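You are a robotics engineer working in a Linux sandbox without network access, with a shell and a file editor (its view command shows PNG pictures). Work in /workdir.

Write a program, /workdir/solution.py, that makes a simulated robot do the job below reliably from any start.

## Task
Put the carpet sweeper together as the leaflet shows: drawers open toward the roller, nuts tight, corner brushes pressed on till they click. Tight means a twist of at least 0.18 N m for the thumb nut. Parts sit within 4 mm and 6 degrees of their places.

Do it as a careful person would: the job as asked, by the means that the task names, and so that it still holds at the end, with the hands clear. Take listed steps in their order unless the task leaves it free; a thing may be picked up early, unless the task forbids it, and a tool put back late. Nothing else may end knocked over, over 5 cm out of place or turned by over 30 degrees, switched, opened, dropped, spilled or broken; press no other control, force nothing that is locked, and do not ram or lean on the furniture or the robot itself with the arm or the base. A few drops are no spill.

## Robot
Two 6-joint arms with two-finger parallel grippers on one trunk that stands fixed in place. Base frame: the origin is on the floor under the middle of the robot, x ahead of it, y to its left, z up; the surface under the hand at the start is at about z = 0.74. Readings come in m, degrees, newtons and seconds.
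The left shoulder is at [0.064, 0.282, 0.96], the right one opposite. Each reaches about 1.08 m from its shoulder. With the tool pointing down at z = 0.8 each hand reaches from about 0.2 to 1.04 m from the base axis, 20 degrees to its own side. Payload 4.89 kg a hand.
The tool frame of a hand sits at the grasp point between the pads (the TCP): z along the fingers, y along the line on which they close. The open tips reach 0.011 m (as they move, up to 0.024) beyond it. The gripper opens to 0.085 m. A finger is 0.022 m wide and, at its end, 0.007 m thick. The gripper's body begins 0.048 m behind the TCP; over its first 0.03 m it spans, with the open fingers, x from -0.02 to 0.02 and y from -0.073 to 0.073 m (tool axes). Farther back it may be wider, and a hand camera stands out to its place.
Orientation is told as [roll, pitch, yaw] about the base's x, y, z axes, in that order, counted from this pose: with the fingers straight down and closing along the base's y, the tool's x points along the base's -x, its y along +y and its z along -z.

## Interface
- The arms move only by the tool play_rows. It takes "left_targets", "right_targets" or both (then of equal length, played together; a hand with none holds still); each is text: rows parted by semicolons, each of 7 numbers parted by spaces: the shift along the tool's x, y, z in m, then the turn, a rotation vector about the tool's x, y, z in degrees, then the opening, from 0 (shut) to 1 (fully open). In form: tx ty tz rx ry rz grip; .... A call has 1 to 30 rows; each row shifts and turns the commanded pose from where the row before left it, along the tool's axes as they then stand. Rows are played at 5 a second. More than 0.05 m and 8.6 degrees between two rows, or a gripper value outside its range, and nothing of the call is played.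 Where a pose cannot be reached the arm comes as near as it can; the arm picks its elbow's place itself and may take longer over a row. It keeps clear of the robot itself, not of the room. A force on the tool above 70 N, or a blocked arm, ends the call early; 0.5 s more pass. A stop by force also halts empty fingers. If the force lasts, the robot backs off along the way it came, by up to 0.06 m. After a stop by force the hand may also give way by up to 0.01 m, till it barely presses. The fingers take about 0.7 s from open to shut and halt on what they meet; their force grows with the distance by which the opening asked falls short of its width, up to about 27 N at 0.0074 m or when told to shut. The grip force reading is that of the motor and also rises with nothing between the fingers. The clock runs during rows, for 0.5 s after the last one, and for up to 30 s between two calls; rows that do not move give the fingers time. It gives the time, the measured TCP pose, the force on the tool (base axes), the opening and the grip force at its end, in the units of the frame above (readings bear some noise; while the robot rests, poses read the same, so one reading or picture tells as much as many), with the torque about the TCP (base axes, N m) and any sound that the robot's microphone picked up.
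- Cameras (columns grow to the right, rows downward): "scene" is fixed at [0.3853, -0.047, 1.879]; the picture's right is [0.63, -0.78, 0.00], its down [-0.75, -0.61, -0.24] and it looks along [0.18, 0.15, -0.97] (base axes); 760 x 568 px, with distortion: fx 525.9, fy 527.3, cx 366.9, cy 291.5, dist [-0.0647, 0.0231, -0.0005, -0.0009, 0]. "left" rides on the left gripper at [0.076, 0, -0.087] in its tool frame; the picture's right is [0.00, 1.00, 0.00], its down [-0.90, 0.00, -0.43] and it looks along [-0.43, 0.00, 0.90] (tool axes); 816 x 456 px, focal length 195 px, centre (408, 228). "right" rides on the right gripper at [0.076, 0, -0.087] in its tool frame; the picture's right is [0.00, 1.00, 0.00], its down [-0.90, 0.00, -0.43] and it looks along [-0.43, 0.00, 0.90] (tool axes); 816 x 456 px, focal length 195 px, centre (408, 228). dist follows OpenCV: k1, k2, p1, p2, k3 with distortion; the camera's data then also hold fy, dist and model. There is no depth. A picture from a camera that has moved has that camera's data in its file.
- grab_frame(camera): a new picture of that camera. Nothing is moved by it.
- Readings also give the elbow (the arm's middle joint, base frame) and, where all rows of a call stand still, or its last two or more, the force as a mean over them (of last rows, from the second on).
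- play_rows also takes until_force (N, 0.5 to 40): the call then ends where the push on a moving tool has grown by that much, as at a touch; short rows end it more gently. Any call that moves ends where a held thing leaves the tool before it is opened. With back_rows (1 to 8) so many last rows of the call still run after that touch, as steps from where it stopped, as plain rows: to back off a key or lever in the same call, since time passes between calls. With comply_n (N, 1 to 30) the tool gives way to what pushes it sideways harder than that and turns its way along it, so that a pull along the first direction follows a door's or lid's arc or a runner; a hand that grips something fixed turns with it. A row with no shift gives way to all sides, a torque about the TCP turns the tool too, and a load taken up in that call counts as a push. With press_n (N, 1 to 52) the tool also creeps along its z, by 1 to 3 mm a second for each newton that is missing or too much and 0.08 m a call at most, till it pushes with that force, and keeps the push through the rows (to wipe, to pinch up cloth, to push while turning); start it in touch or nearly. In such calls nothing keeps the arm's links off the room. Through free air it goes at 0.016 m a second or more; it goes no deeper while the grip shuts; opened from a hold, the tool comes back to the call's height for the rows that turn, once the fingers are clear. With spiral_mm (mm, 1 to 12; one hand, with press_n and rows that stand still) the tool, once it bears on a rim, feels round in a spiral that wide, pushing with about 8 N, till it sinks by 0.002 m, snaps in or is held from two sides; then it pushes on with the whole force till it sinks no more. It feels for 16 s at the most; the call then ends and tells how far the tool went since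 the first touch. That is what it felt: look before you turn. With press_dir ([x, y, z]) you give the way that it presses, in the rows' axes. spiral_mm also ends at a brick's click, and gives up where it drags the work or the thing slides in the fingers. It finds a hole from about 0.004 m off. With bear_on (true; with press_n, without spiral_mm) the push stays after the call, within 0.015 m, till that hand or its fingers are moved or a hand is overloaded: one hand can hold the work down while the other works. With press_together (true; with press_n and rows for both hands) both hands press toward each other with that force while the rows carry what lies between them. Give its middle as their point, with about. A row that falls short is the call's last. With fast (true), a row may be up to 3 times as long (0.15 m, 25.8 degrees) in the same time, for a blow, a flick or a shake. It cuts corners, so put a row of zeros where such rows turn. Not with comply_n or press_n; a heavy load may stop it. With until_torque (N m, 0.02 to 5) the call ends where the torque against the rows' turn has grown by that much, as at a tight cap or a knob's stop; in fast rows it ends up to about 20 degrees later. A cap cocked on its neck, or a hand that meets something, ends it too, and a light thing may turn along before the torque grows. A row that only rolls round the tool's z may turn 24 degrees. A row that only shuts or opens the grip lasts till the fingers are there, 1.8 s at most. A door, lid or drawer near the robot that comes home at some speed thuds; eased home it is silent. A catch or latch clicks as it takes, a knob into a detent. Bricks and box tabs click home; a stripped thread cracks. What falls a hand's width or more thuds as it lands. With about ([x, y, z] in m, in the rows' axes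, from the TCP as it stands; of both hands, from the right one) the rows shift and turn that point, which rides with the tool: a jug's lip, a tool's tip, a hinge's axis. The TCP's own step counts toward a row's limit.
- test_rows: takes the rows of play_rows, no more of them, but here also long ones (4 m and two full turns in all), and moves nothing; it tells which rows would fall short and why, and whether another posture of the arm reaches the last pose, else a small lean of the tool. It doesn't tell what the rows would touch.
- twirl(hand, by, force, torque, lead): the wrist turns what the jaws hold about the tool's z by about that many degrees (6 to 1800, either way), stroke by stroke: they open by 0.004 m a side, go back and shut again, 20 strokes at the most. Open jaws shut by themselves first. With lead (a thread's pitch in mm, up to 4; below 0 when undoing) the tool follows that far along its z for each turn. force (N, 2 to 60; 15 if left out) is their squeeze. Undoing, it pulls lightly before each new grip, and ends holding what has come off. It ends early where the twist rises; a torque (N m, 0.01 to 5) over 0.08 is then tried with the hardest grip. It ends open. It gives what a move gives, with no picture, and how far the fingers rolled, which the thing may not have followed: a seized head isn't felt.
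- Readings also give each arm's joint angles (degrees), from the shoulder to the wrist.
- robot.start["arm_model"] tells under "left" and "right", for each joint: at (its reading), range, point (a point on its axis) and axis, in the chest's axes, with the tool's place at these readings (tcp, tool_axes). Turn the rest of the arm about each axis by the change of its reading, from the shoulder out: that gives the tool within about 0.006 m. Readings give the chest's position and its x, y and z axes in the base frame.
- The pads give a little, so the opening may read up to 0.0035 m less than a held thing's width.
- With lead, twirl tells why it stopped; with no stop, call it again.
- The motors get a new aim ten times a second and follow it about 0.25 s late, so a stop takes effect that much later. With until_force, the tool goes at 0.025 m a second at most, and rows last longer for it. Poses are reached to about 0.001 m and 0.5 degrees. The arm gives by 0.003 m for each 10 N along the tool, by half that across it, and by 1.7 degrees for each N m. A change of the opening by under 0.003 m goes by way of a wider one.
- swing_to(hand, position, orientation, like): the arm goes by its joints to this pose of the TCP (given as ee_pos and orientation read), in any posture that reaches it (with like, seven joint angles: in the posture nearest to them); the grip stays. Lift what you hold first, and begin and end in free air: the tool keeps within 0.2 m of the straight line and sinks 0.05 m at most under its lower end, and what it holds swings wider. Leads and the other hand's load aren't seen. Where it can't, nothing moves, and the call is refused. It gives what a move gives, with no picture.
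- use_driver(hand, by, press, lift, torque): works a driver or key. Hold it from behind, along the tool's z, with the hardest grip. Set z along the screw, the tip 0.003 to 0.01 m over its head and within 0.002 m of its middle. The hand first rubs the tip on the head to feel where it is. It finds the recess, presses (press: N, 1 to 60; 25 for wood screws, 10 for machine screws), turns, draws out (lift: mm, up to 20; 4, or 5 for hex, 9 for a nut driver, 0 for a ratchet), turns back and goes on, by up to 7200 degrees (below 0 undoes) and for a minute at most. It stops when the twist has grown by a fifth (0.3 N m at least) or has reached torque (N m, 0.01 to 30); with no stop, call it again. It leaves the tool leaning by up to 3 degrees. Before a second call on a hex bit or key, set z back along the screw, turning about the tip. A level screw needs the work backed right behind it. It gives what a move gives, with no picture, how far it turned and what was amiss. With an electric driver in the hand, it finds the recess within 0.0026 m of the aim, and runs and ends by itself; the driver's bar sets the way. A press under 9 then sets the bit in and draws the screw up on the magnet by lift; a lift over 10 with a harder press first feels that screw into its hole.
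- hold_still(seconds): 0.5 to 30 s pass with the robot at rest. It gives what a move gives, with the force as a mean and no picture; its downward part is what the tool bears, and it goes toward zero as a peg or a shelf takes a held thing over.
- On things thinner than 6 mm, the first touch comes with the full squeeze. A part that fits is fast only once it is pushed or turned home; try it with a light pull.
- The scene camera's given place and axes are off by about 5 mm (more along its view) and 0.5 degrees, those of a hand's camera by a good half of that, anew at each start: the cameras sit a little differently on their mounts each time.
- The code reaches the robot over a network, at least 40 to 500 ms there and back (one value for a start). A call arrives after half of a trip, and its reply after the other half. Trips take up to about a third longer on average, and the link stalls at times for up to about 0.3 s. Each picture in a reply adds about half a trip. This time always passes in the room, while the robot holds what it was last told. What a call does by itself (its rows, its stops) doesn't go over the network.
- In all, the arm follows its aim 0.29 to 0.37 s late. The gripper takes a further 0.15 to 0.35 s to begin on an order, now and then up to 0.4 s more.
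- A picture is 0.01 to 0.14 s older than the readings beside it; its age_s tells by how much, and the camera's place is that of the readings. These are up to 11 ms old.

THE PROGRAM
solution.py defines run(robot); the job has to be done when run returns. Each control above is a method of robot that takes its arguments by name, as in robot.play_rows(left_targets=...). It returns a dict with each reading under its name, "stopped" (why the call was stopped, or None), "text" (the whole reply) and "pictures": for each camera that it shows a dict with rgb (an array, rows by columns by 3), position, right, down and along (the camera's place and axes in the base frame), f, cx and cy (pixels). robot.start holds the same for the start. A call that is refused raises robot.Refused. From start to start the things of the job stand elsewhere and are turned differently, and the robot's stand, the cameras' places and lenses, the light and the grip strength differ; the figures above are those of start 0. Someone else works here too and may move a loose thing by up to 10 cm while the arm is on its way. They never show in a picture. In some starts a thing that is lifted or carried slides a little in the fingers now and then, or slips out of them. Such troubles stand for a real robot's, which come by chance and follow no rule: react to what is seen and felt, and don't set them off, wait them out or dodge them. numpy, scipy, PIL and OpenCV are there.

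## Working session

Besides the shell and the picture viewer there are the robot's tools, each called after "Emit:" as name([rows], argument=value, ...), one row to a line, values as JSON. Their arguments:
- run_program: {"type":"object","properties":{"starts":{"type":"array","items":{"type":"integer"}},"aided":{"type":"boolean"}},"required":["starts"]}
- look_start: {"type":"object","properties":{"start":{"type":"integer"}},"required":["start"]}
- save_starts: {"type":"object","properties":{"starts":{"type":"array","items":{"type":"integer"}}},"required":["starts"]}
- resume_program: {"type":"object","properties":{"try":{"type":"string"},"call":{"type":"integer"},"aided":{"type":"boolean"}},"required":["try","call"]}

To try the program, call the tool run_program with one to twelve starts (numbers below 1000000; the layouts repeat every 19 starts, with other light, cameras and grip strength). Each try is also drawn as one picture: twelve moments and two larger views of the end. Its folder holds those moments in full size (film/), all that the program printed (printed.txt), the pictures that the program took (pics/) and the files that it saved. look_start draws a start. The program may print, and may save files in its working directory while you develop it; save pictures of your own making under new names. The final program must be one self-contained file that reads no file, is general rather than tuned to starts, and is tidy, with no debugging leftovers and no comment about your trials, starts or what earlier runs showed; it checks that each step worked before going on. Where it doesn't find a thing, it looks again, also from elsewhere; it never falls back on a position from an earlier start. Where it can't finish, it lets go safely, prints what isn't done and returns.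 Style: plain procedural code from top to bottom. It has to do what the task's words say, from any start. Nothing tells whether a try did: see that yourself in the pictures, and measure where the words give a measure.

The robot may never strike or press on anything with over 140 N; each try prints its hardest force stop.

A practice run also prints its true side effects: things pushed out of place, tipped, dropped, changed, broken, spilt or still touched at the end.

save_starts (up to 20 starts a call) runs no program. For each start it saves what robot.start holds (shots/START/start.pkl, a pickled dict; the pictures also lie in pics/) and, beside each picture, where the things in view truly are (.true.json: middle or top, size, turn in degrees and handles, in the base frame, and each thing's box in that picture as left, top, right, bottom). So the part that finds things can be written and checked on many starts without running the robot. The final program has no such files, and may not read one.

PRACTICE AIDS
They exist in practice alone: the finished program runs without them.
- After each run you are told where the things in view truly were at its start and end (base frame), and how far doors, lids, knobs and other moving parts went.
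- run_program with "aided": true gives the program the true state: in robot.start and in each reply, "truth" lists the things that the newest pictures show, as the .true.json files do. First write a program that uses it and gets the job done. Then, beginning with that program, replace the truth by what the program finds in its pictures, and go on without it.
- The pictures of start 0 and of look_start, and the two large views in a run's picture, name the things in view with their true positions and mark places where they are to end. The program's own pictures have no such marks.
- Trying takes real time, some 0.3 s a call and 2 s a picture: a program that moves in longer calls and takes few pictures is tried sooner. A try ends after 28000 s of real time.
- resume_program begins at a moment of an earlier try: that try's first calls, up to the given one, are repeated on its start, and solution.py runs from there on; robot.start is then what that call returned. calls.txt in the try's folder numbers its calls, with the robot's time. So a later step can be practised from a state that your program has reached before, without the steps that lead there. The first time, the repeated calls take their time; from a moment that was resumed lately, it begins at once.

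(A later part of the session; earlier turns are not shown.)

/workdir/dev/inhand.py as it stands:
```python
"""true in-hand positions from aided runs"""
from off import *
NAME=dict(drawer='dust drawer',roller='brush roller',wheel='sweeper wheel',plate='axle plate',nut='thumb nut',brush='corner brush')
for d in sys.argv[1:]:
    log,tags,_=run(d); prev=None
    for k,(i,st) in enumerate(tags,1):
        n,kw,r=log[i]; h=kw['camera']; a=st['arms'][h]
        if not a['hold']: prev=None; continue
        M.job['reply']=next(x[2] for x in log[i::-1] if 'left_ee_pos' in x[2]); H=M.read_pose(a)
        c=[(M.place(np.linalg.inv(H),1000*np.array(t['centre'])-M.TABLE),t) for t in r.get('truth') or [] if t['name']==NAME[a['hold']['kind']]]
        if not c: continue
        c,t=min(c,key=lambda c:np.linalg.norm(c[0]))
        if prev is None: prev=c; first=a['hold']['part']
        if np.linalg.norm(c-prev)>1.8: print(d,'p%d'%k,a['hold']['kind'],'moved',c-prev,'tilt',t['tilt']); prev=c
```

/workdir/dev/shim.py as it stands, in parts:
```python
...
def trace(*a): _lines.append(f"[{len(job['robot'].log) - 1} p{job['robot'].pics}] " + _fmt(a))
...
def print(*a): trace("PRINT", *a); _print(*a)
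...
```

Emit:
run_program(starts=[7,10,1,2,14,15,16,17], aided=true)

```text
start 7: the program ran to its end; ended at 1251 s after 506 calls; force stops 0; side effects: none; picture: runs/017_start7/film.png
truly, at the start (base frame, m): sweeper shell middle [0.818, -0.014, 0.768], turned -91.0 degrees; brush roller middle [0.567, 0.231, 0.765], turned 29.0 degrees; sweeper wheel middle [0.946, 0.338, 0.774], turned -180.0 degrees; sweeper wheel middle [0.946, 0.286, 0.774], turned -180.0 degrees; sweeper wheel middle [0.946, 0.234, 0.774], turned -180.0 degrees; sweeper wheel middle [0.946, 0.182, 0.774], turned -180.0 degrees; dust drawer middle [0.764, 0.266, 0.764], turned 40.0 degrees; axle plate middle [0.808, -0.318, 0.753], turned -10.0 degrees; dust drawer middle [0.832, 0.438, 0.764], turned -164.0 degrees; axle plate middle [0.896, -0.334, 0.753], turned -10.0 degrees; thumb nut middle [0.707, -0.26, 0.746], turned 98.0 degrees; corner brush middle [0.619, -0.107, 0.751], turned -1.0 degrees; thumb nut middle [0.723, -0.349, 0.746], turned 62.0 degrees; corner brush middle [0.648, -0.257, 0.751], turned -162.0 degrees; plate rest middle [0.852, -0.326, 0.745], turned -100.0 degrees; white plug middle [0.717, -0.489, 0.745], turned 0.0 degrees
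truly, at the end (base frame, m): sweeper shell middle [0.818, -0.014, 0.768], turned -91.0 degrees; brush roller middle [0.807, -0.014, 0.774], turned -1.0 degrees; sweeper wheel middle [0.748, 0.094, 0.774], turned 179.0 degrees; sweeper wheel middle [0.867, -0.122, 0.774], turned 179.0 degrees; sweeper wheel middle [0.746, -0.119, 0.774], turned 179.0 degrees; sweeper wheel middle [0.868, 0.093, 0.774], turned 179.0 degrees; dust drawer middle [0.869, -0.014, 0.767], turned -90.0 degrees; axle plate middle [0.808, -0.12, 0.782], turned -90.0 degrees; dust drawer middle [0.747, -0.014, 0.767], turned 90.0 degrees; axle plate middle [0.808, 0.093, 0.782], turned -90.0 degrees; thumb nut middle [0.806, -0.121, 0.792], turned 92.0 degrees; corner brush middle [0.697, 0.103, 0.79], turned -2.0 degrees; thumb nut middle [0.808, 0.093, 0.792], turned 121.0 degrees; corner brush middle [0.694, -0.127, 0.79], turned -163.0 degrees; blue plug middle [0.67, -0.517, 0.746], turned 0.0 degrees; white plug middle [0.717, -0.489, 0.745], turned 0.0 degrees
The sweeper is put together.

start 10: the program ran to its end; ended at 1504 s after 755 calls; force stops 0; side effects: none; picture: runs/017_start10/film.png
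truly, at the start (base frame, m): sweeper shell middle [0.819, -0.131, 0.768], turned -88.0 degrees; brush roller middle [0.717, 0.138, 0.765], turned -7.0 degrees; sweeper wheel middle [0.946, 0.238, 0.774], turned -180.0 degrees; sweeper wheel middle [0.946, 0.186, 0.774], turned -180.0 degrees; sweeper wheel middle [0.946, 0.134, 0.774], turned -180.0 degrees; sweeper wheel middle [0.946, 0.082, 0.774], turned -180.0 degrees; dust drawer middle [0.893, 0.401, 0.764], turned -169.0 degrees; axle plate middle [0.85, -0.395, 0.753], turned 0.0 degrees; dust drawer middle [0.838, 0.181, 0.764], turned -95.0 degrees; axle plate middle [0.94, -0.395, 0.753], turned 0.0 degrees; thumb nut middle [0.778, -0.512, 0.746], turned 102.0 degrees; corner brush middle [0.711, -0.382, 0.751], turned 96.0 degrees; thumb nut middle [0.623, -0.25, 0.746], turned -149.0 degrees; corner brush middle [0.601, -0.057, 0.751], turned -129.0 degrees; white plug middle [0.717, -0.589, 0.745], turned 0.0 degrees; plate rest middle [0.895, -0.395, 0.745], turned -90.0 degrees
truly, at the end (base frame, m): sweeper shell middle [0.817, -0.13, 0.768], turned -88.0 degrees; brush roller middle [0.806, -0.131, 0.774], turned 2.0 degrees; sweeper wheel middle [0.863, -0.02, 0.774], turned -177.0 degrees; sweeper wheel middle [0.742, -0.025, 0.774], turned -178.0 degrees; sweeper wheel middle [0.871, -0.234, 0.774], turned -177.0 degrees; sweeper wheel middle [0.751, -0.239, 0.774], turned -177.0 degrees; dust drawer middle [0.868, -0.127, 0.767], turned -87.0 degrees; axle plate middle [0.812, -0.236, 0.782], turned 92.0 degrees; dust drawer middle [0.746, -0.132, 0.767], turned 93.0 degrees; axle plate middle [0.803, -0.023, 0.782], turned 93.0 degrees; thumb nut middle [0.803, -0.023, 0.792],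 turned 109.0 degrees; corner brush middle [0.691, -0.019, 0.79], turned 103.0 degrees; thumb nut middle [0.811, -0.237, 0.792], turned 159.0 degrees; corner brush middle [0.7, -0.249, 0.79], turned -171.0 degrees; blue plug middle [0.67, -0.617, 0.746], turned 0.0 degrees; white plug middle [0.717, -0.589, 0.745], turned 0.0 degrees
Trying again: the drawer doesn't go into its place.
Trying again: the drawer slipped out of the fingers.
The sweeper is put together.

start 1: the program ran to its end; ended at 1136 s after 533 calls; force stops 0; side effects: none; picture: runs/017_start1/film.png
truly, at the start (base frame, m): sweeper shell middle [0.811, 0.079, 0.768], turned -90.0 degrees; brush roller middle [0.674, 0.371, 0.765], turned 1.0 degrees; sweeper wheel middle [0.946, 0.424, 0.774], turned 165.0 degrees; sweeper wheel middle [0.932, 0.373, 0.774], turned 165.0 degrees; sweeper wheel middle [0.919, 0.323, 0.774], turned 165.0 degrees; sweeper wheel middle [0.906, 0.273, 0.774], turned 165.0 degrees; dust drawer middle [0.536, 0.227, 0.764], turned -72.0 degrees; axle plate middle [0.842, -0.202, 0.753], turned -3.0 degrees; dust drawer middle [0.791, 0.373, 0.764], turned -112.0 degrees; axle plate middle [0.932, -0.206, 0.753], turned -3.0 degrees; thumb nut middle [0.776, -0.271, 0.746], turned 22.0 degrees; corner brush middle [0.779, -0.363, 0.751], turned 179.0 degrees; thumb nut middle [0.554, 0.051, 0.746], turned 176.0 degrees; corner brush middle [0.554, -0.093, 0.751], turned -79.0 degrees
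truly, at the end (base frame, m): sweeper shell middle [0.811, 0.08, 0.768], turned -90.0 degrees; brush roller middle [0.801, 0.081, 0.774], turned -180.0 degrees; sweeper wheel middle [0.859, 0.188, 0.774], turned -179.0 degrees; sweeper wheel middle [0.74, 0.186, 0.774], turned -179.0 degrees; sweeper wheel middle [0.861, -0.027, 0.774], turned -180.0 degrees; sweeper wheel middle [0.741, -0.028, 0.774], turned -179.0 degrees; dust drawer middle [0.862, 0.081, 0.767], turned -89.0 degrees; axle plate middle [0.8, -0.027, 0.782], turned -89.0 degrees; dust drawer middle [0.739, 0.08, 0.767], turned 91.0 degrees; axle plate middle [0.801, 0.186, 0.782], turned 90.0 degrees; thumb nut middle [0.801, -0.027, 0.792], turned 17.0 degrees; corner brush middle [0.688, 0.195, 0.79], turned 179.0 degrees; thumb nut middle [0.8, 0.187, 0.792], turned 135.0 degrees; corner brush middle [0.689, -0.035, 0.79], turned -77.0 degrees; blue plug middle [0.67, -0.417, 0.746], turned 0.0 degrees; white plug middle [0.717, -0.389, 0.745], turned 0.0 degrees
Trying again: the plate isn't where it was.
The sweeper is put together.

start 2: the program ran to its end; ended at 1093 s after 505 calls; force stops 0; side effects: none; picture: runs/017_start2/film.png
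truly, at the start (base frame, m): sweeper shell middle [0.656, -0.02, 0.768], turned -89.0 degrees; brush roller middle [0.5, 0.252, 0.765], turned -19.0 degrees; sweeper wheel middle [0.793, 0.371, 0.774], turned 177.0 degrees; sweeper wheel middle [0.79, 0.319, 0.774], turned 177.0 degrees; sweeper wheel middle [0.788, 0.267, 0.774], turned 177.0 degrees; sweeper wheel middle [0.785, 0.215, 0.774], turned 177.0 degrees; dust drawer middle [0.615, 0.264, 0.764], turned 81.0 degrees; axle plate middle [0.7, -0.295, 0.753], turned 0.0 degrees; dust drawer middle [0.703, 0.267, 0.764], turned -90.0 degrees; axle plate middle [0.79, -0.295, 0.753], turned 0.0 degrees; thumb nut middle [0.491, -0.34, 0.746], turned -80.0 degrees; corner brush middle [0.436, -0.163, 0.751], turned 106.0 degrees; thumb nut middle [0.627, -0.238, 0.746], turned -161.0 degrees; corner brush middle [0.589, -0.32, 0.751], turned 0.0 degrees; plate rest middle [0.745, -0.295, 0.745], turned -90.0 degrees; white plug middle [0.567, -0.489, 0.745], turned 0.0 degrees
truly, at the end (base frame, m): sweeper shell middle [0.656, -0.021, 0.768], turned -89.0 degrees; brush roller middle [0.647, -0.021, 0.774], turned -179.0 degrees; sweeper wheel middle [0.704, 0.088, 0.774], turned -179.0 degrees; sweeper wheel middle [0.584, 0.085, 0.774], turned -179.0 degrees; sweeper wheel middle [0.709, -0.126, 0.774], turned -179.0 degrees; sweeper wheel middle [0.589, -0.128, 0.774], turned -179.0 degrees; dust drawer middle [0.708, -0.019, 0.767], turned -89.0 degrees; axle plate middle [0.649, -0.127, 0.782], turned 91.0 degrees; dust drawer middle [0.585, -0.023, 0.767], turned 92.0 degrees; axle plate middle [0.644, 0.087, 0.782], turned 91.0 degrees; thumb nut middle [0.649, -0.127, 0.792], turned -55.0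 degrees; corner brush middle [0.531, 0.092, 0.79], turned 152.0 degrees; thumb nut middle [0.643, 0.087, 0.792], turned -164.0 degrees; corner brush middle [0.537, -0.138, 0.79], turned 16.0 degrees; blue plug middle [0.52, -0.517, 0.746], turned 0.0 degrees; white plug middle [0.567, -0.489, 0.745], turned 0.0 degrees
Trying again: the drawer isn't where it was.
The sweeper is put together.

start 14: the program ran to its end; ended at 1100 s after 537 calls; force stops 0; side effects: none; picture: runs/017_start14/film.png
truly, at the start (base frame, m): sweeper shell middle [0.746, -0.06, 0.768], turned -88.0 degrees; brush roller middle [0.597, 0.244, 0.765], turned 18.0 degrees; sweeper wheel middle [0.888, 0.292, 0.774], turned 180.0 degrees; sweeper wheel middle [0.887, 0.24, 0.774], turned 180.0 degrees; sweeper wheel middle [0.887, 0.188, 0.774], turned 180.0 degrees; sweeper wheel middle [0.886, 0.136, 0.774], turned 180.0 degrees; dust drawer middle [0.715, 0.202, 0.764], turned -102.0 degrees; axle plate middle [0.8, -0.345, 0.753], turned 0.0 degrees; dust drawer middle [0.805, 0.205, 0.764], turned -90.0 degrees; axle plate middle [0.89, -0.345, 0.753], turned 0.0 degrees; thumb nut middle [0.55, -0.15, 0.746], turned 61.0 degrees; corner brush middle [0.519, -0.467, 0.751], turned 16.0 degrees; thumb nut middle [0.603, -0.294, 0.746], turned 38.0 degrees; corner brush middle [0.516, -0.031, 0.751], turned -52.0 degrees; white plug middle [0.667, -0.539, 0.745], turned 0.0 degrees; blue plug middle [0.62, -0.567, 0.746], turned 0.0 degrees
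truly, at the end (base frame, m): sweeper shell middle [0.746, -0.06, 0.768], turned -88.0 degrees; brush roller middle [0.736, -0.058, 0.774], turned -178.0 degrees; sweeper wheel middle [0.792, 0.049, 0.774], turned -179.0 degrees; sweeper wheel middle [0.678, -0.168, 0.774], turned -177.0 degrees; sweeper wheel middle [0.799, -0.165, 0.774], turned -178.0 degrees; sweeper wheel middle [0.672, 0.046, 0.774], turned -178.0 degrees; dust drawer middle [0.797, -0.057, 0.767], turned -89.0 degrees; axle plate middle [0.739, -0.165, 0.782], turned 92.0 degrees; dust drawer middle [0.674, -0.062, 0.767], turned 91.0 degrees; axle plate middle [0.733, 0.048, 0.782], turned 92.0 degrees; thumb nut middle [0.738, -0.166, 0.792], turned 45.0 degrees; corner brush middle [0.62, 0.053, 0.79], turned 47.0 degrees; thumb nut middle [0.732, 0.048, 0.792], turned 47.0 degrees; corner brush middle [0.626, -0.177, 0.79], turned -95.0 degrees; blue plug middle [0.62, -0.567, 0.746], turned 0.0 degrees; white plug middle [0.667, -0.539, 0.745], turned 0.0 degrees
Trying again: the right hand was stopped: stopped in row 12 (right hand): the held thing left the tool; the commanded pose is now the measured one.
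The sweeper is put together.

start 15: the program ran to its end; ended at 1036 s after 485 calls; force stops 0; side effects: none; picture: runs/017_start15/film.png
truly, at the start (base frame, m): sweeper shell middle [0.718, -0.021, 0.768], turned -91.0 degrees; brush roller middle [0.511, 0.269, 0.765], turned -34.0 degrees; sweeper wheel middle [0.818, 0.357, 0.774], turned 179.0 degrees; sweeper wheel middle [0.818, 0.305, 0.774], turned 179.0 degrees; sweeper wheel middle [0.817, 0.253, 0.774], turned 179.0 degrees; sweeper wheel middle [0.817, 0.201, 0.774], turned 179.0 degrees; dust drawer middle [0.485, 0.043, 0.764], turned -102.0 degrees; axle plate middle [0.711, -0.311, 0.753], turned -7.0 degrees; dust drawer middle [0.651, 0.28, 0.764], turned 75.0 degrees; axle plate middle [0.801, -0.322, 0.753], turned -7.0 degrees; thumb nut middle [0.63, -0.253, 0.746], turned 152.0 degrees; corner brush middle [0.547, -0.251, 0.751], turned -157.0 degrees; thumb nut middle [0.539, -0.132, 0.746], turned -59.0 degrees; corner brush middle [0.534, -0.361, 0.751], turned 24.0 degrees; white plug middle [0.617, -0.489, 0.745], turned 0.0 degrees; wheel cradle middle [0.817, 0.279, 0.759], turned -91.0 degrees
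truly, at the end (base frame, m): sweeper shell middle [0.718, -0.02, 0.768], turned -90.0 degrees; brush roller middle [0.708, -0.018, 0.774], turned 179.0 degrees; sweeper wheel middle [0.646, -0.125, 0.774], turned 180.0 degrees; sweeper wheel middle [0.766, -0.127, 0.774], turned 180.0 degrees; sweeper wheel middle [0.648, 0.088, 0.774], turned 179.0 degrees; sweeper wheel middle [0.768, 0.088, 0.774], turned 180.0 degrees; dust drawer middle [0.77, -0.019, 0.767], turned -90.0 degrees; axle plate middle [0.707, -0.127, 0.782], turned -90.0 degrees; dust drawer middle [0.646, -0.019, 0.767], turned 90.0 degrees; axle plate middle [0.709, 0.088, 0.782], turned -90.0 degrees; thumb nut middle [0.707, -0.126, 0.792], turned 107.0 degrees; corner brush middle [0.596, 0.096, 0.79], turned -157.0 degrees; thumb nut middle [0.708, 0.088, 0.792], turned -78.0 degrees; corner brush middle [0.594, -0.134, 0.79], turned 40.0 degrees; blue plug middle [0.57, -0.517, 0.746], turned 0.0 degrees; white plug middle [0.617, -0.489, 0.745], turned 0.0 degrees
The sweeper is put together.

start 16: the program ran to its end; ended at 1197 s after 492 calls; force stops 0; side effects: none; picture: runs/017_start16/film.png
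truly, at the start (base frame, m): sweeper shell middle [0.718, 0.03, 0.768], turned -91.0 degrees; brush roller middle [0.466, 0.266, 0.765], turned -23.0 degrees; sweeper wheel middle [0.839, 0.4, 0.774], turned -178.0 degrees; sweeper wheel middle [0.841, 0.348, 0.774], turned -178.0 degrees; sweeper wheel middle [0.842, 0.296, 0.774], turned -178.0 degrees; sweeper wheel middle [0.844, 0.244, 0.774], turned -178.0 degrees; dust drawer middle [0.584, 0.312, 0.764], turned -87.0 degrees; axle plate middle [0.75, -0.245, 0.753], turned 0.0 degrees; dust drawer middle [0.721, 0.293, 0.764], turned -64.0 degrees; axle plate middle [0.84, -0.245, 0.753], turned 0.0 degrees; thumb nut middle [0.465, -0.17, 0.746], turned -176.0 degrees; corner brush middle [0.516, -0.263, 0.751], turned 18.0 degrees; thumb nut middle [0.532, -0.045, 0.746], turned -105.0 degrees; corner brush middle [0.638, -0.165, 0.751], turned -163.0 degrees; wheel cradle middle [0.841, 0.322, 0.759], turned -88.0 degrees; white plug middle [0.617, -0.439, 0.745], turned 0.0 degrees
truly, at the end (base frame, m): sweeper shell middle [0.718, 0.031, 0.768], turned -91.0 degrees; brush roller middle [0.707, 0.031, 0.774], turned -1.0 degrees; sweeper wheel middle [0.768, 0.137, 0.774], turned 180.0 degrees; sweeper wheel middle [0.649, 0.138, 0.774], turned 180.0 degrees; sweeper wheel middle [0.767, -0.076, 0.774], turned 180.0 degrees; sweeper wheel middle [0.647, -0.075, 0.774], turned 179.0 degrees; dust drawer middle [0.77, 0.031, 0.767], turned -90.0 degrees; axle plate middle [0.707, -0.075, 0.782], turned -90.0 degrees; dust drawer middle [0.647, 0.031, 0.767], turned 90.0 degrees; axle plate middle [0.709, 0.139, 0.782], turned -91.0 degrees; thumb nut middle [0.709, 0.139, 0.792], turned -168.0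 degrees; corner brush middle [0.597, 0.148, 0.79], turned 17.0 degrees; thumb nut middle [0.706, -0.075, 0.792], turned -121.0 degrees; corner brush middle [0.594, -0.082, 0.79], turned 152.0 degrees; blue plug middle [0.57, -0.467, 0.746], turned 0.0 degrees; white plug middle [0.617, -0.439, 0.745], turned 0.0 degrees
Trying again: the nut isn't where it was.
The sweeper is put together.

start 17: the program ran to its end; ended at 1082 s after 475 calls; force stops 0; side effects: none; picture: runs/017_start17/film.png
truly, at the start (base frame, m): sweeper shell middle [0.758, -0.021, 0.768], turned -96.0 degrees; brush roller middle [0.552, 0.161, 0.765], turned 3.0 degrees; sweeper wheel middle [0.896, 0.338, 0.774], turned -180.0 degrees; sweeper wheel middle [0.896, 0.286, 0.774], turned 180.0 degrees; sweeper wheel middle [0.896, 0.234, 0.774], turned 180.0 degrees; sweeper wheel middle [0.896, 0.182, 0.774], turned -180.0 degrees; dust drawer middle [0.721, 0.245, 0.764], turned -100.0 degrees; axle plate middle [0.713, -0.348, 0.753], turned 4.0 degrees; dust drawer middle [0.807, 0.242, 0.764], turned -90.0 degrees; axle plate middle [0.803, -0.341, 0.753], turned 4.0 degrees; thumb nut middle [0.584, -0.304, 0.746], turned -32.0 degrees; corner brush middle [0.537, -0.097, 0.751], turned -17.0 degrees; thumb nut middle [0.624, -0.221, 0.746], turned -73.0 degrees; corner brush middle [0.505, -0.279, 0.751], turned -87.0 degrees; plate rest middle [0.758, -0.344, 0.745], turned -86.0 degrees; white plug middle [0.667, -0.489, 0.745], turned 0.0 degrees
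truly, at the end (base frame, m): sweeper shell middle [0.757, -0.022, 0.768], turned -96.0 degrees; brush roller middle [0.746, -0.021, 0.774], turned -6.0 degrees; sweeper wheel middle [0.699, 0.094, 0.774], turned 174.0 degrees; sweeper wheel middle [0.796, -0.134, 0.774], turned 174.0 degrees; sweeper wheel middle [0.676, -0.119, 0.774], turned 174.0 degrees; sweeper wheel middle [0.817, 0.081, 0.774], turned 174.0 degrees; dust drawer middle [0.808, -0.027, 0.767], turned -96.0 degrees; axle plate middle [0.759, 0.087, 0.782], turned 84.0 degrees; dust drawer middle [0.687, -0.014, 0.767], turned 84.0 degrees; axle plate middle [0.737, -0.126, 0.782], turned 85.0 degrees; thumb nut middle [0.736, -0.126, 0.792], turned -37.0 degrees; corner brush middle [0.624, -0.123, 0.79], turned -67.0 degrees; thumb nut middle [0.758, 0.087, 0.792], turned -63.0 degrees; corner brush middle [0.647, 0.106, 0.79], turned -93.0 degrees; blue plug middle [0.62, -0.517, 0.746], turned 0.0 degrees; white plug middle [0.667, -0.489, 0.745], turned 0.0 degrees
The sweeper is put together.
```

```bash
cd /workdir
cat > dev/summ.py <<'EOF'
import sys,glob,re,numpy as np
for f in sorted(sum((glob.glob(f'/workdir/runs/{a}*/trace.txt') for a in sys.argv[1:]),[])):
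    L=open(f).read().split('\n'); out=[]; cur=''
    for l in L:
        w=l.split()
        if len(w)<4: continue
        v=lambda: re.search(r'\[([^\]]*)\]',l[l.index(']')+1:]).group(1).split()
        if w[2]=='plan': out.append(cur); cur=w[3][0].upper()+('>' if 'spot' in l else '<' if 'source' in l else '')+':'
        elif w[2]=='lowered': cur+=' '+v()[2]+('!' if 'True' in l else '')
        elif w[2]=='eased': cur+='~'+v()[2]+('!' if 'True' in l else '')
        elif w[2]=='pressed': cur+=' P'+w[3]+('!' if 'True' in l else '')
        elif w[2]=='slid' : cur+=' s'+v()[2]
        elif w[2]=='seated' and float(w[-1])<.7: cur+=' a'+w[-1]
        elif w[2]=='twirl' and 'torque' in l: cur+=' T'
        elif w[2]=='PRINT': cur+=' <'+' '.join(w[5:11])+'>'
        elif w[2]=='FORCED': cur+=' DROP'
    print(f.split('/')[-2],'|'.join(out[1:]+[cur]))
EOF
python3 dev/summ.py 017; grep -h "height" runs/017*/trace.txt | awk '{print $4,$5}' | sort -k1,1 -k2,2n | awk '{a[$1]=a[$1]" "$2; n[$1]++} END{for(k in a){m=split(a[k],v," "); print k,m,v[1],v[2],v[3],v[int(m/2)],v[m-1],v[m]}}'
```

```text
017_start1 D: 35.4 -0.5|D: -0.5|R: -0.1|W: 4.6~3.5~-0. a0.65|W: 5.~0.4|W: 0.3|W: 0.2|P: -0.|P>:|P: <the plate isn't where it was.>|P: 0.1|N: 6. T T|N: 11.2~11.2 11.1~11. 10.6~6.1 T T|B: 0.1!|B: 0.1! <is put together.>
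017_start10 D: -0.7|D>:|D: 4. 4.1 4. 4. 4.1 4.1 38.7 3.8 3.9 4.1 <the drawer doesn't go into its> s-7.7|D: 3.8 3.7 3.6 3.4 39.4 9.8 <the drawer slipped out of the>|D>: s-7.9|D: -0.5|R: s1.3 2.2~1. a0.53|W: 0.4|W: 4.5~0.2|W: 0.|W<: 0.2|W: s-4.5 0.5|P: 0.4|P: 9.4 17.5 18.4 0.1|N: 6.3 T T|N: 10.6~5.9 T T|B: -0.2!|B: 9.1 9.2 9.3 0.2! <is put together.>
017_start14 D: -0.6|D: s-3. -0.5|R: -0.3|W: 0.|W: 0.2|W: -0.|W: -0.|P: 0.4|P: <the right hand was stopped: stopped>|P>:|P: 0.2|N: 6.1 T T|N: 10.7~6. T T|B: -0.2!|B: 9.1 s1. -0.7! <is put together.>
017_start15 D: 35.2 34.8 -0.5|D: -0.5|R: s2. 2.2~1.7 a0.56|W: 4.8~0.3|W: -0.3|W: 0.3|W: 3.9~-0.1|P: 0.3|P: 0.4|N: 6.3 T T|N: 10.4~6.1 T T|B: -0.1!|B: -0.2! <is put together.>
017_start16 D: -0.3|D: -0.3|R: -0.3 a0.63|W: -0.2|W: 4.4~0.|W: 0.2|W: 0.1|P: 0.5|P: 0.2|N: 10.5~6. T T|N: <the nut isn't where it was.>|N: 10.~6.2 T T|B: -0.3!|B: 0.3! <is put together.>
017_start17 D: -0.6|D: -0.2|R: -0.3|W: -0.2|W: s-3.8 0.5|W: 0.|W: 0.1|P: 0.3|P: 0.2|N: 6.1 T T|N: 11.~10.9 10.3~6.1 T T|B: 0.1!|B: -0.! <is put together.>
017_start2 D: -0.4|D: <the drawer isn't where it was.>|D: -0.4|R: -0.1 a0.55|W: 3.7~0.|W: 3.6~-0.1 a0.65|W: 0.1|W: 4.3~0.2|P: 16.9 0.1|P: -0.|N: 6.3 T T|N: 6. T T|B: -0.1!|B: -0.1! <is put together.>
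017_start7 D: -0.1|D: 6.8 -0.4|R: 1.8 a0.54|W: -0.1|W: 0.6|W: 0.1|W: 0.|P: 0.1|P: 0.1|N: 11.3~11.3 6.3 T T|N>:|N: 6.2 T T|B: 0.!|B: -0.6! <is put together.>
wheel 75 31.34 32.00 32.02 33.34 35.84 36.46
plate 35 -1.77 -1.74 -0.99 9.45 10.27 10.30
```

View /workdir/runs/017_start10/film.png

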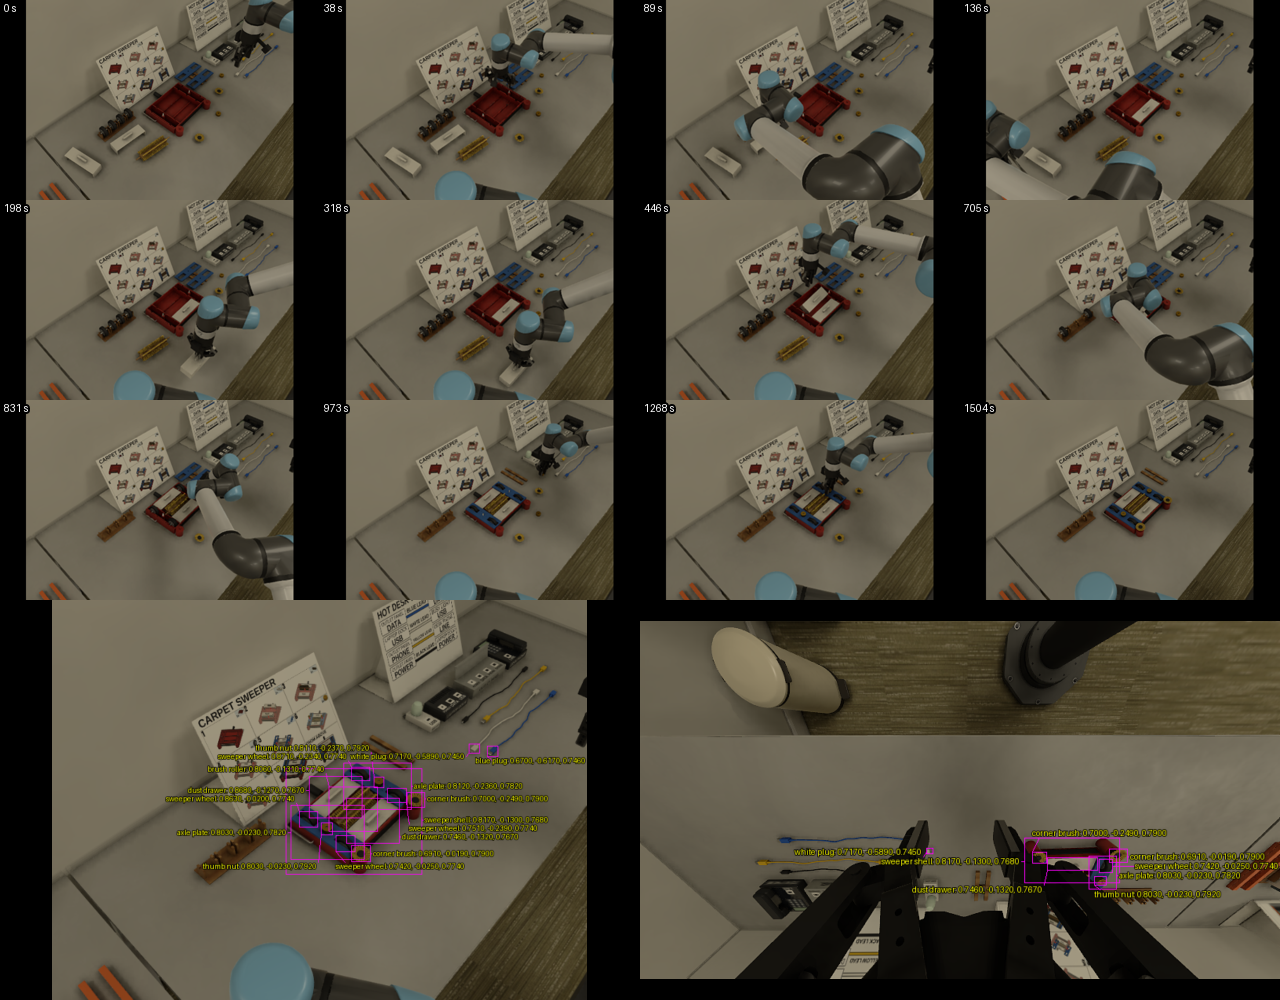

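```bash
cd /workdir/dev && python3 inhand.py 017_start{10,14,17,1,15} | cut -c1-100; grep -E "plan|in hand|held|slid|set down|stray|PRINT|STOP" ../runs/017_start10/trace.txt | sed -n 7,52p | cut -c1-150
```

```text
017_start10 p42 drawer moved [-0.18 -0.14 -4.3 ] tilt 0
017_start10 p54 drawer moved [-0.67 -0.76 -3.  ] tilt 0
017_start10 p65 drawer moved [-0.39  0.17 -4.8 ] tilt 0
017_start10 p79 drawer moved [ 0.7  -0.33 -7.36] tilt 0
017_start10 p134 wheel moved [-0.8  -0.37 -4.43] tilt 91
017_start14 p34 drawer moved [ 0.11 -0.03 -2.7 ] tilt 0
017_start17 p57 wheel moved [ 0.65 -0.21 -4.89] tilt 90
[112 p33] held [ 0.2 -0. 0.5 0.3 0.1 -0. ] 0.26 0.22 [-0. -0.2 0.3 0. 0. 0.1]
[116 p34] in hand drawer [-0.1 -0.1 -0.2 0. 0.1 0.2] 0.18 0.91 0.90 0.90 8.30
[119 p35] in hand drawer [-0.1 0.1 -0.3 -0. 0.1 0.2] 0.50 0.91 0.94 0.94 8.30
[121 p35] set down [ 0.3 -0.7 -0.1 -0. -0. 0.1]
[132 p38] plan drawer [512.3 85.4 0. 90.6 0. -0. ] right [90.6 0. -0. ] [ 869. -127.8 64.5 -87.7 -0. 0. ] []
[141 p40] held [ 0.8 0. 0.4 -0.1 -0. -0. ] 0.30 0.50 [ 0.1 0.1 0.3 -0. -0.1 0.3]
[145 p41] in hand drawer [ 0.2 0.2 -0.2 -0. -0.1 0.2] 0.22 0.95 0.95 0.95 7.90
[149 p42] in hand drawer [ 0.2 0. -3.4 0. -0.7 0.1] 1.38 0.36 0.64 0.64 7.90
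[153 p43] in hand drawer [-0.2 -0. -3.6 0. -0.1 0.1] 1.39 0.50 0.60 0.62 7.90
[157 p44] in hand drawer [-0.2 -0. -3.5 0. 0. 0.1] 1.36 0.53 0.53 0.52 7.90
[161 p45] in hand drawer [-0.1 -0. -3.5 0. -0.1 0.1] 1.37 0.47 0.51 0.51 7.90
[165 p46] in hand drawer [-0.1 -0. -3.6 0. -0.1 0.1] 1.41 0.49 0.53 0.53 7.90
[169 p47] in hand drawer [-0.1 -0. -3.6 0. -0.2 0.1] 1.40 0.38 0.52 0.49 7.90
[173 p48] in hand drawer [-0.2 0. -3.4 0. 0. 0.1] 1.31 0.44 0.49 0.44 7.90
[178 p49] in hand drawer [ 0.3 0. -3.4 0. -0.7 0.1] 1.38 0.36 0.63 0.63 7.90
[182 p50] in hand drawer [-0.1 -0.1 -3.7 0. -0.1 0.1] 1.46 0.44 0.51 0.51 7.90
[186 p51] in hand drawer [-0. -0. -3.8 0. -0.1 0.1] 1.48 0.33 0.58 0.58 7.90
[190 p52] in hand drawer [-0. -0. -3.6 0. -0. 0.1] 1.39 0.38 0.58 0.57 7.90
[194 p53] in hand drawer [-0. -0. -3.4 0. -0.1 0.1] 1.33 0.40 0.58 0.57 7.90
[196 p53] PRINT Trying again: the drawer doesn't go into its place.
[200 p54] in hand drawer [ 0.2 0.1 -7.7 -0. 0.1 0.2] 2.76 0.06 1.00 1.00 7.90
[200 p54] slid drawer [ 0.2 0.1 -7.7 -0. 0.1 0.2]
[202 p54] set down [-0.2 1.3 -0.1 -0. 0.1 -0.1]
[218 p58] stray? drawer 1.00 [511.5 82.9 0.3 91.1 0.1 -0.3]
[218 p58] stray? drawer 0.55 [510.6 138.1 -0.2 91.1 0.2 -0.6]
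[227 p61] plan drawer [511.4 84.2 0. 91. 0. -0. ] right [91. 0. -0.] [ 869.4 -127.9 64.5 -87.6 -0. 0. ] []
[236 p63] held [ 0.1 0. 0.6 0.1 -0. 0. ] 0.44 0.36 [ 0. 0.2 0.3 -0. -0. 0.1]
[240 p64] in hand drawer [ 0.2 0.1 -0.3 -0. -0.1 0.2] 0.26 0.94 0.95 0.95 8.20
[244 p65] in hand drawer [ 0.3 -0.1 -3. 0. -0.8 0.1] 1.32 0.44 0.53 0.53 8.20
[248 p66] in hand drawer [-0.2 -0.1 -3.3 0. 0.1 0.1] 1.33 0.56 0.60 0.61 8.20
[252 p67] in hand drawer [-0.2 -0.1 -3.5 0. 0.1 0.1] 1.38 0.56 0.61 0.60 8.20
[256 p68] in hand drawer [-0.2 -0.2 -3.4 0. 0.1 0.1] 1.36 0.55 0.60 0.60 8.20
[260 p69] in hand drawer [-0.1 -0.2 -3.4 0. 0. 0.2] 1.37 0.56 0.60 0.60 8.20
[264 p70] in hand drawer [-0. -0.2 -3.4 0. -0.2 0.1] 1.38 0.57 0.61 0.61 8.20
[268 p71] in hand drawer [-0.1 -0.1 -3.4 0. 0. 0.1] 1.35 0.56 0.63 0.61 8.20
[272 p71] PRINT Trying again: the drawer slipped out of the fingers.
[286 p75] stray? drawer 0.96 [ 842.9 -144.4 19.1 94.6 1.3 -28.2]
[289 p76] plan drawer [ 842.9 -144.4 19.1 94.6 1.3 -28.2] right [ 94.6 1.3 -28.2] [536. 252. 61. 90. 0. 0.] ['spot']
[295 p77] held [ 0.7 0. -0.7 0.3 0.5 -0. ] -0.96 0.05 [ 0. -0.1 -0. 0. 0.2 0.1]
[299 p78] in hand drawer [ 0.1 0.1 -0.2 -0. -0.2 0.1] 0.14 0.62 0.62 0.62 8.00
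[302 p79] in hand drawer [ 0.6 0.6 -7.9 -0. -0.1 0.1] 2.87 0.04 1.00 1.00 8.00
[302 p79] slid drawer [ 0.6 0.6 -7.9 -0. -0.1 0.1]
[304 p79] set down [ 0.9 -2. 0.4 -0.2 -0.3 0.1]
[317 p82] stray? drawer 1.00 [538.3 252.7 0.4 90.5 0. -0.6]
[317 p82] stray? drawer 0.55 [539.1 196. 0.2 90.5 -0.2 -1.2]
[323 p84] plan drawer [537.5 253.5 0. -89.6 0. 0. ] right [90.4 -0. -0. ] [ 869.3 -127.9 64.5 92.4 0. -0. ] []
```

```bash
cd /workdir && ls && wc -l src/* && cat dev/build.py
```

```text
dev
pics
runs
shots
solution.py
src
start0
v
   88 src/10_base.py
  377 src/20_vision.py
  137 src/30_motion.py
  154 src/40_look.py
  392 src/50_task.py
 1148 total
import sys,glob
mode=sys.argv[1] if len(sys.argv)>1 else 'dev'
src=''.join(open(f).read() for f in sorted(glob.glob('src/*.py')))
clean=''.join(l for l in src.splitlines(True) if not l.rstrip().endswith('#D'))
open('solution.py','w').write(clean if mode=='final' else src+''.join(open(f).read() for f in sys.argv[2:]+['dev/shim.py']))
open('dev/main.py','w').write(clean)
```

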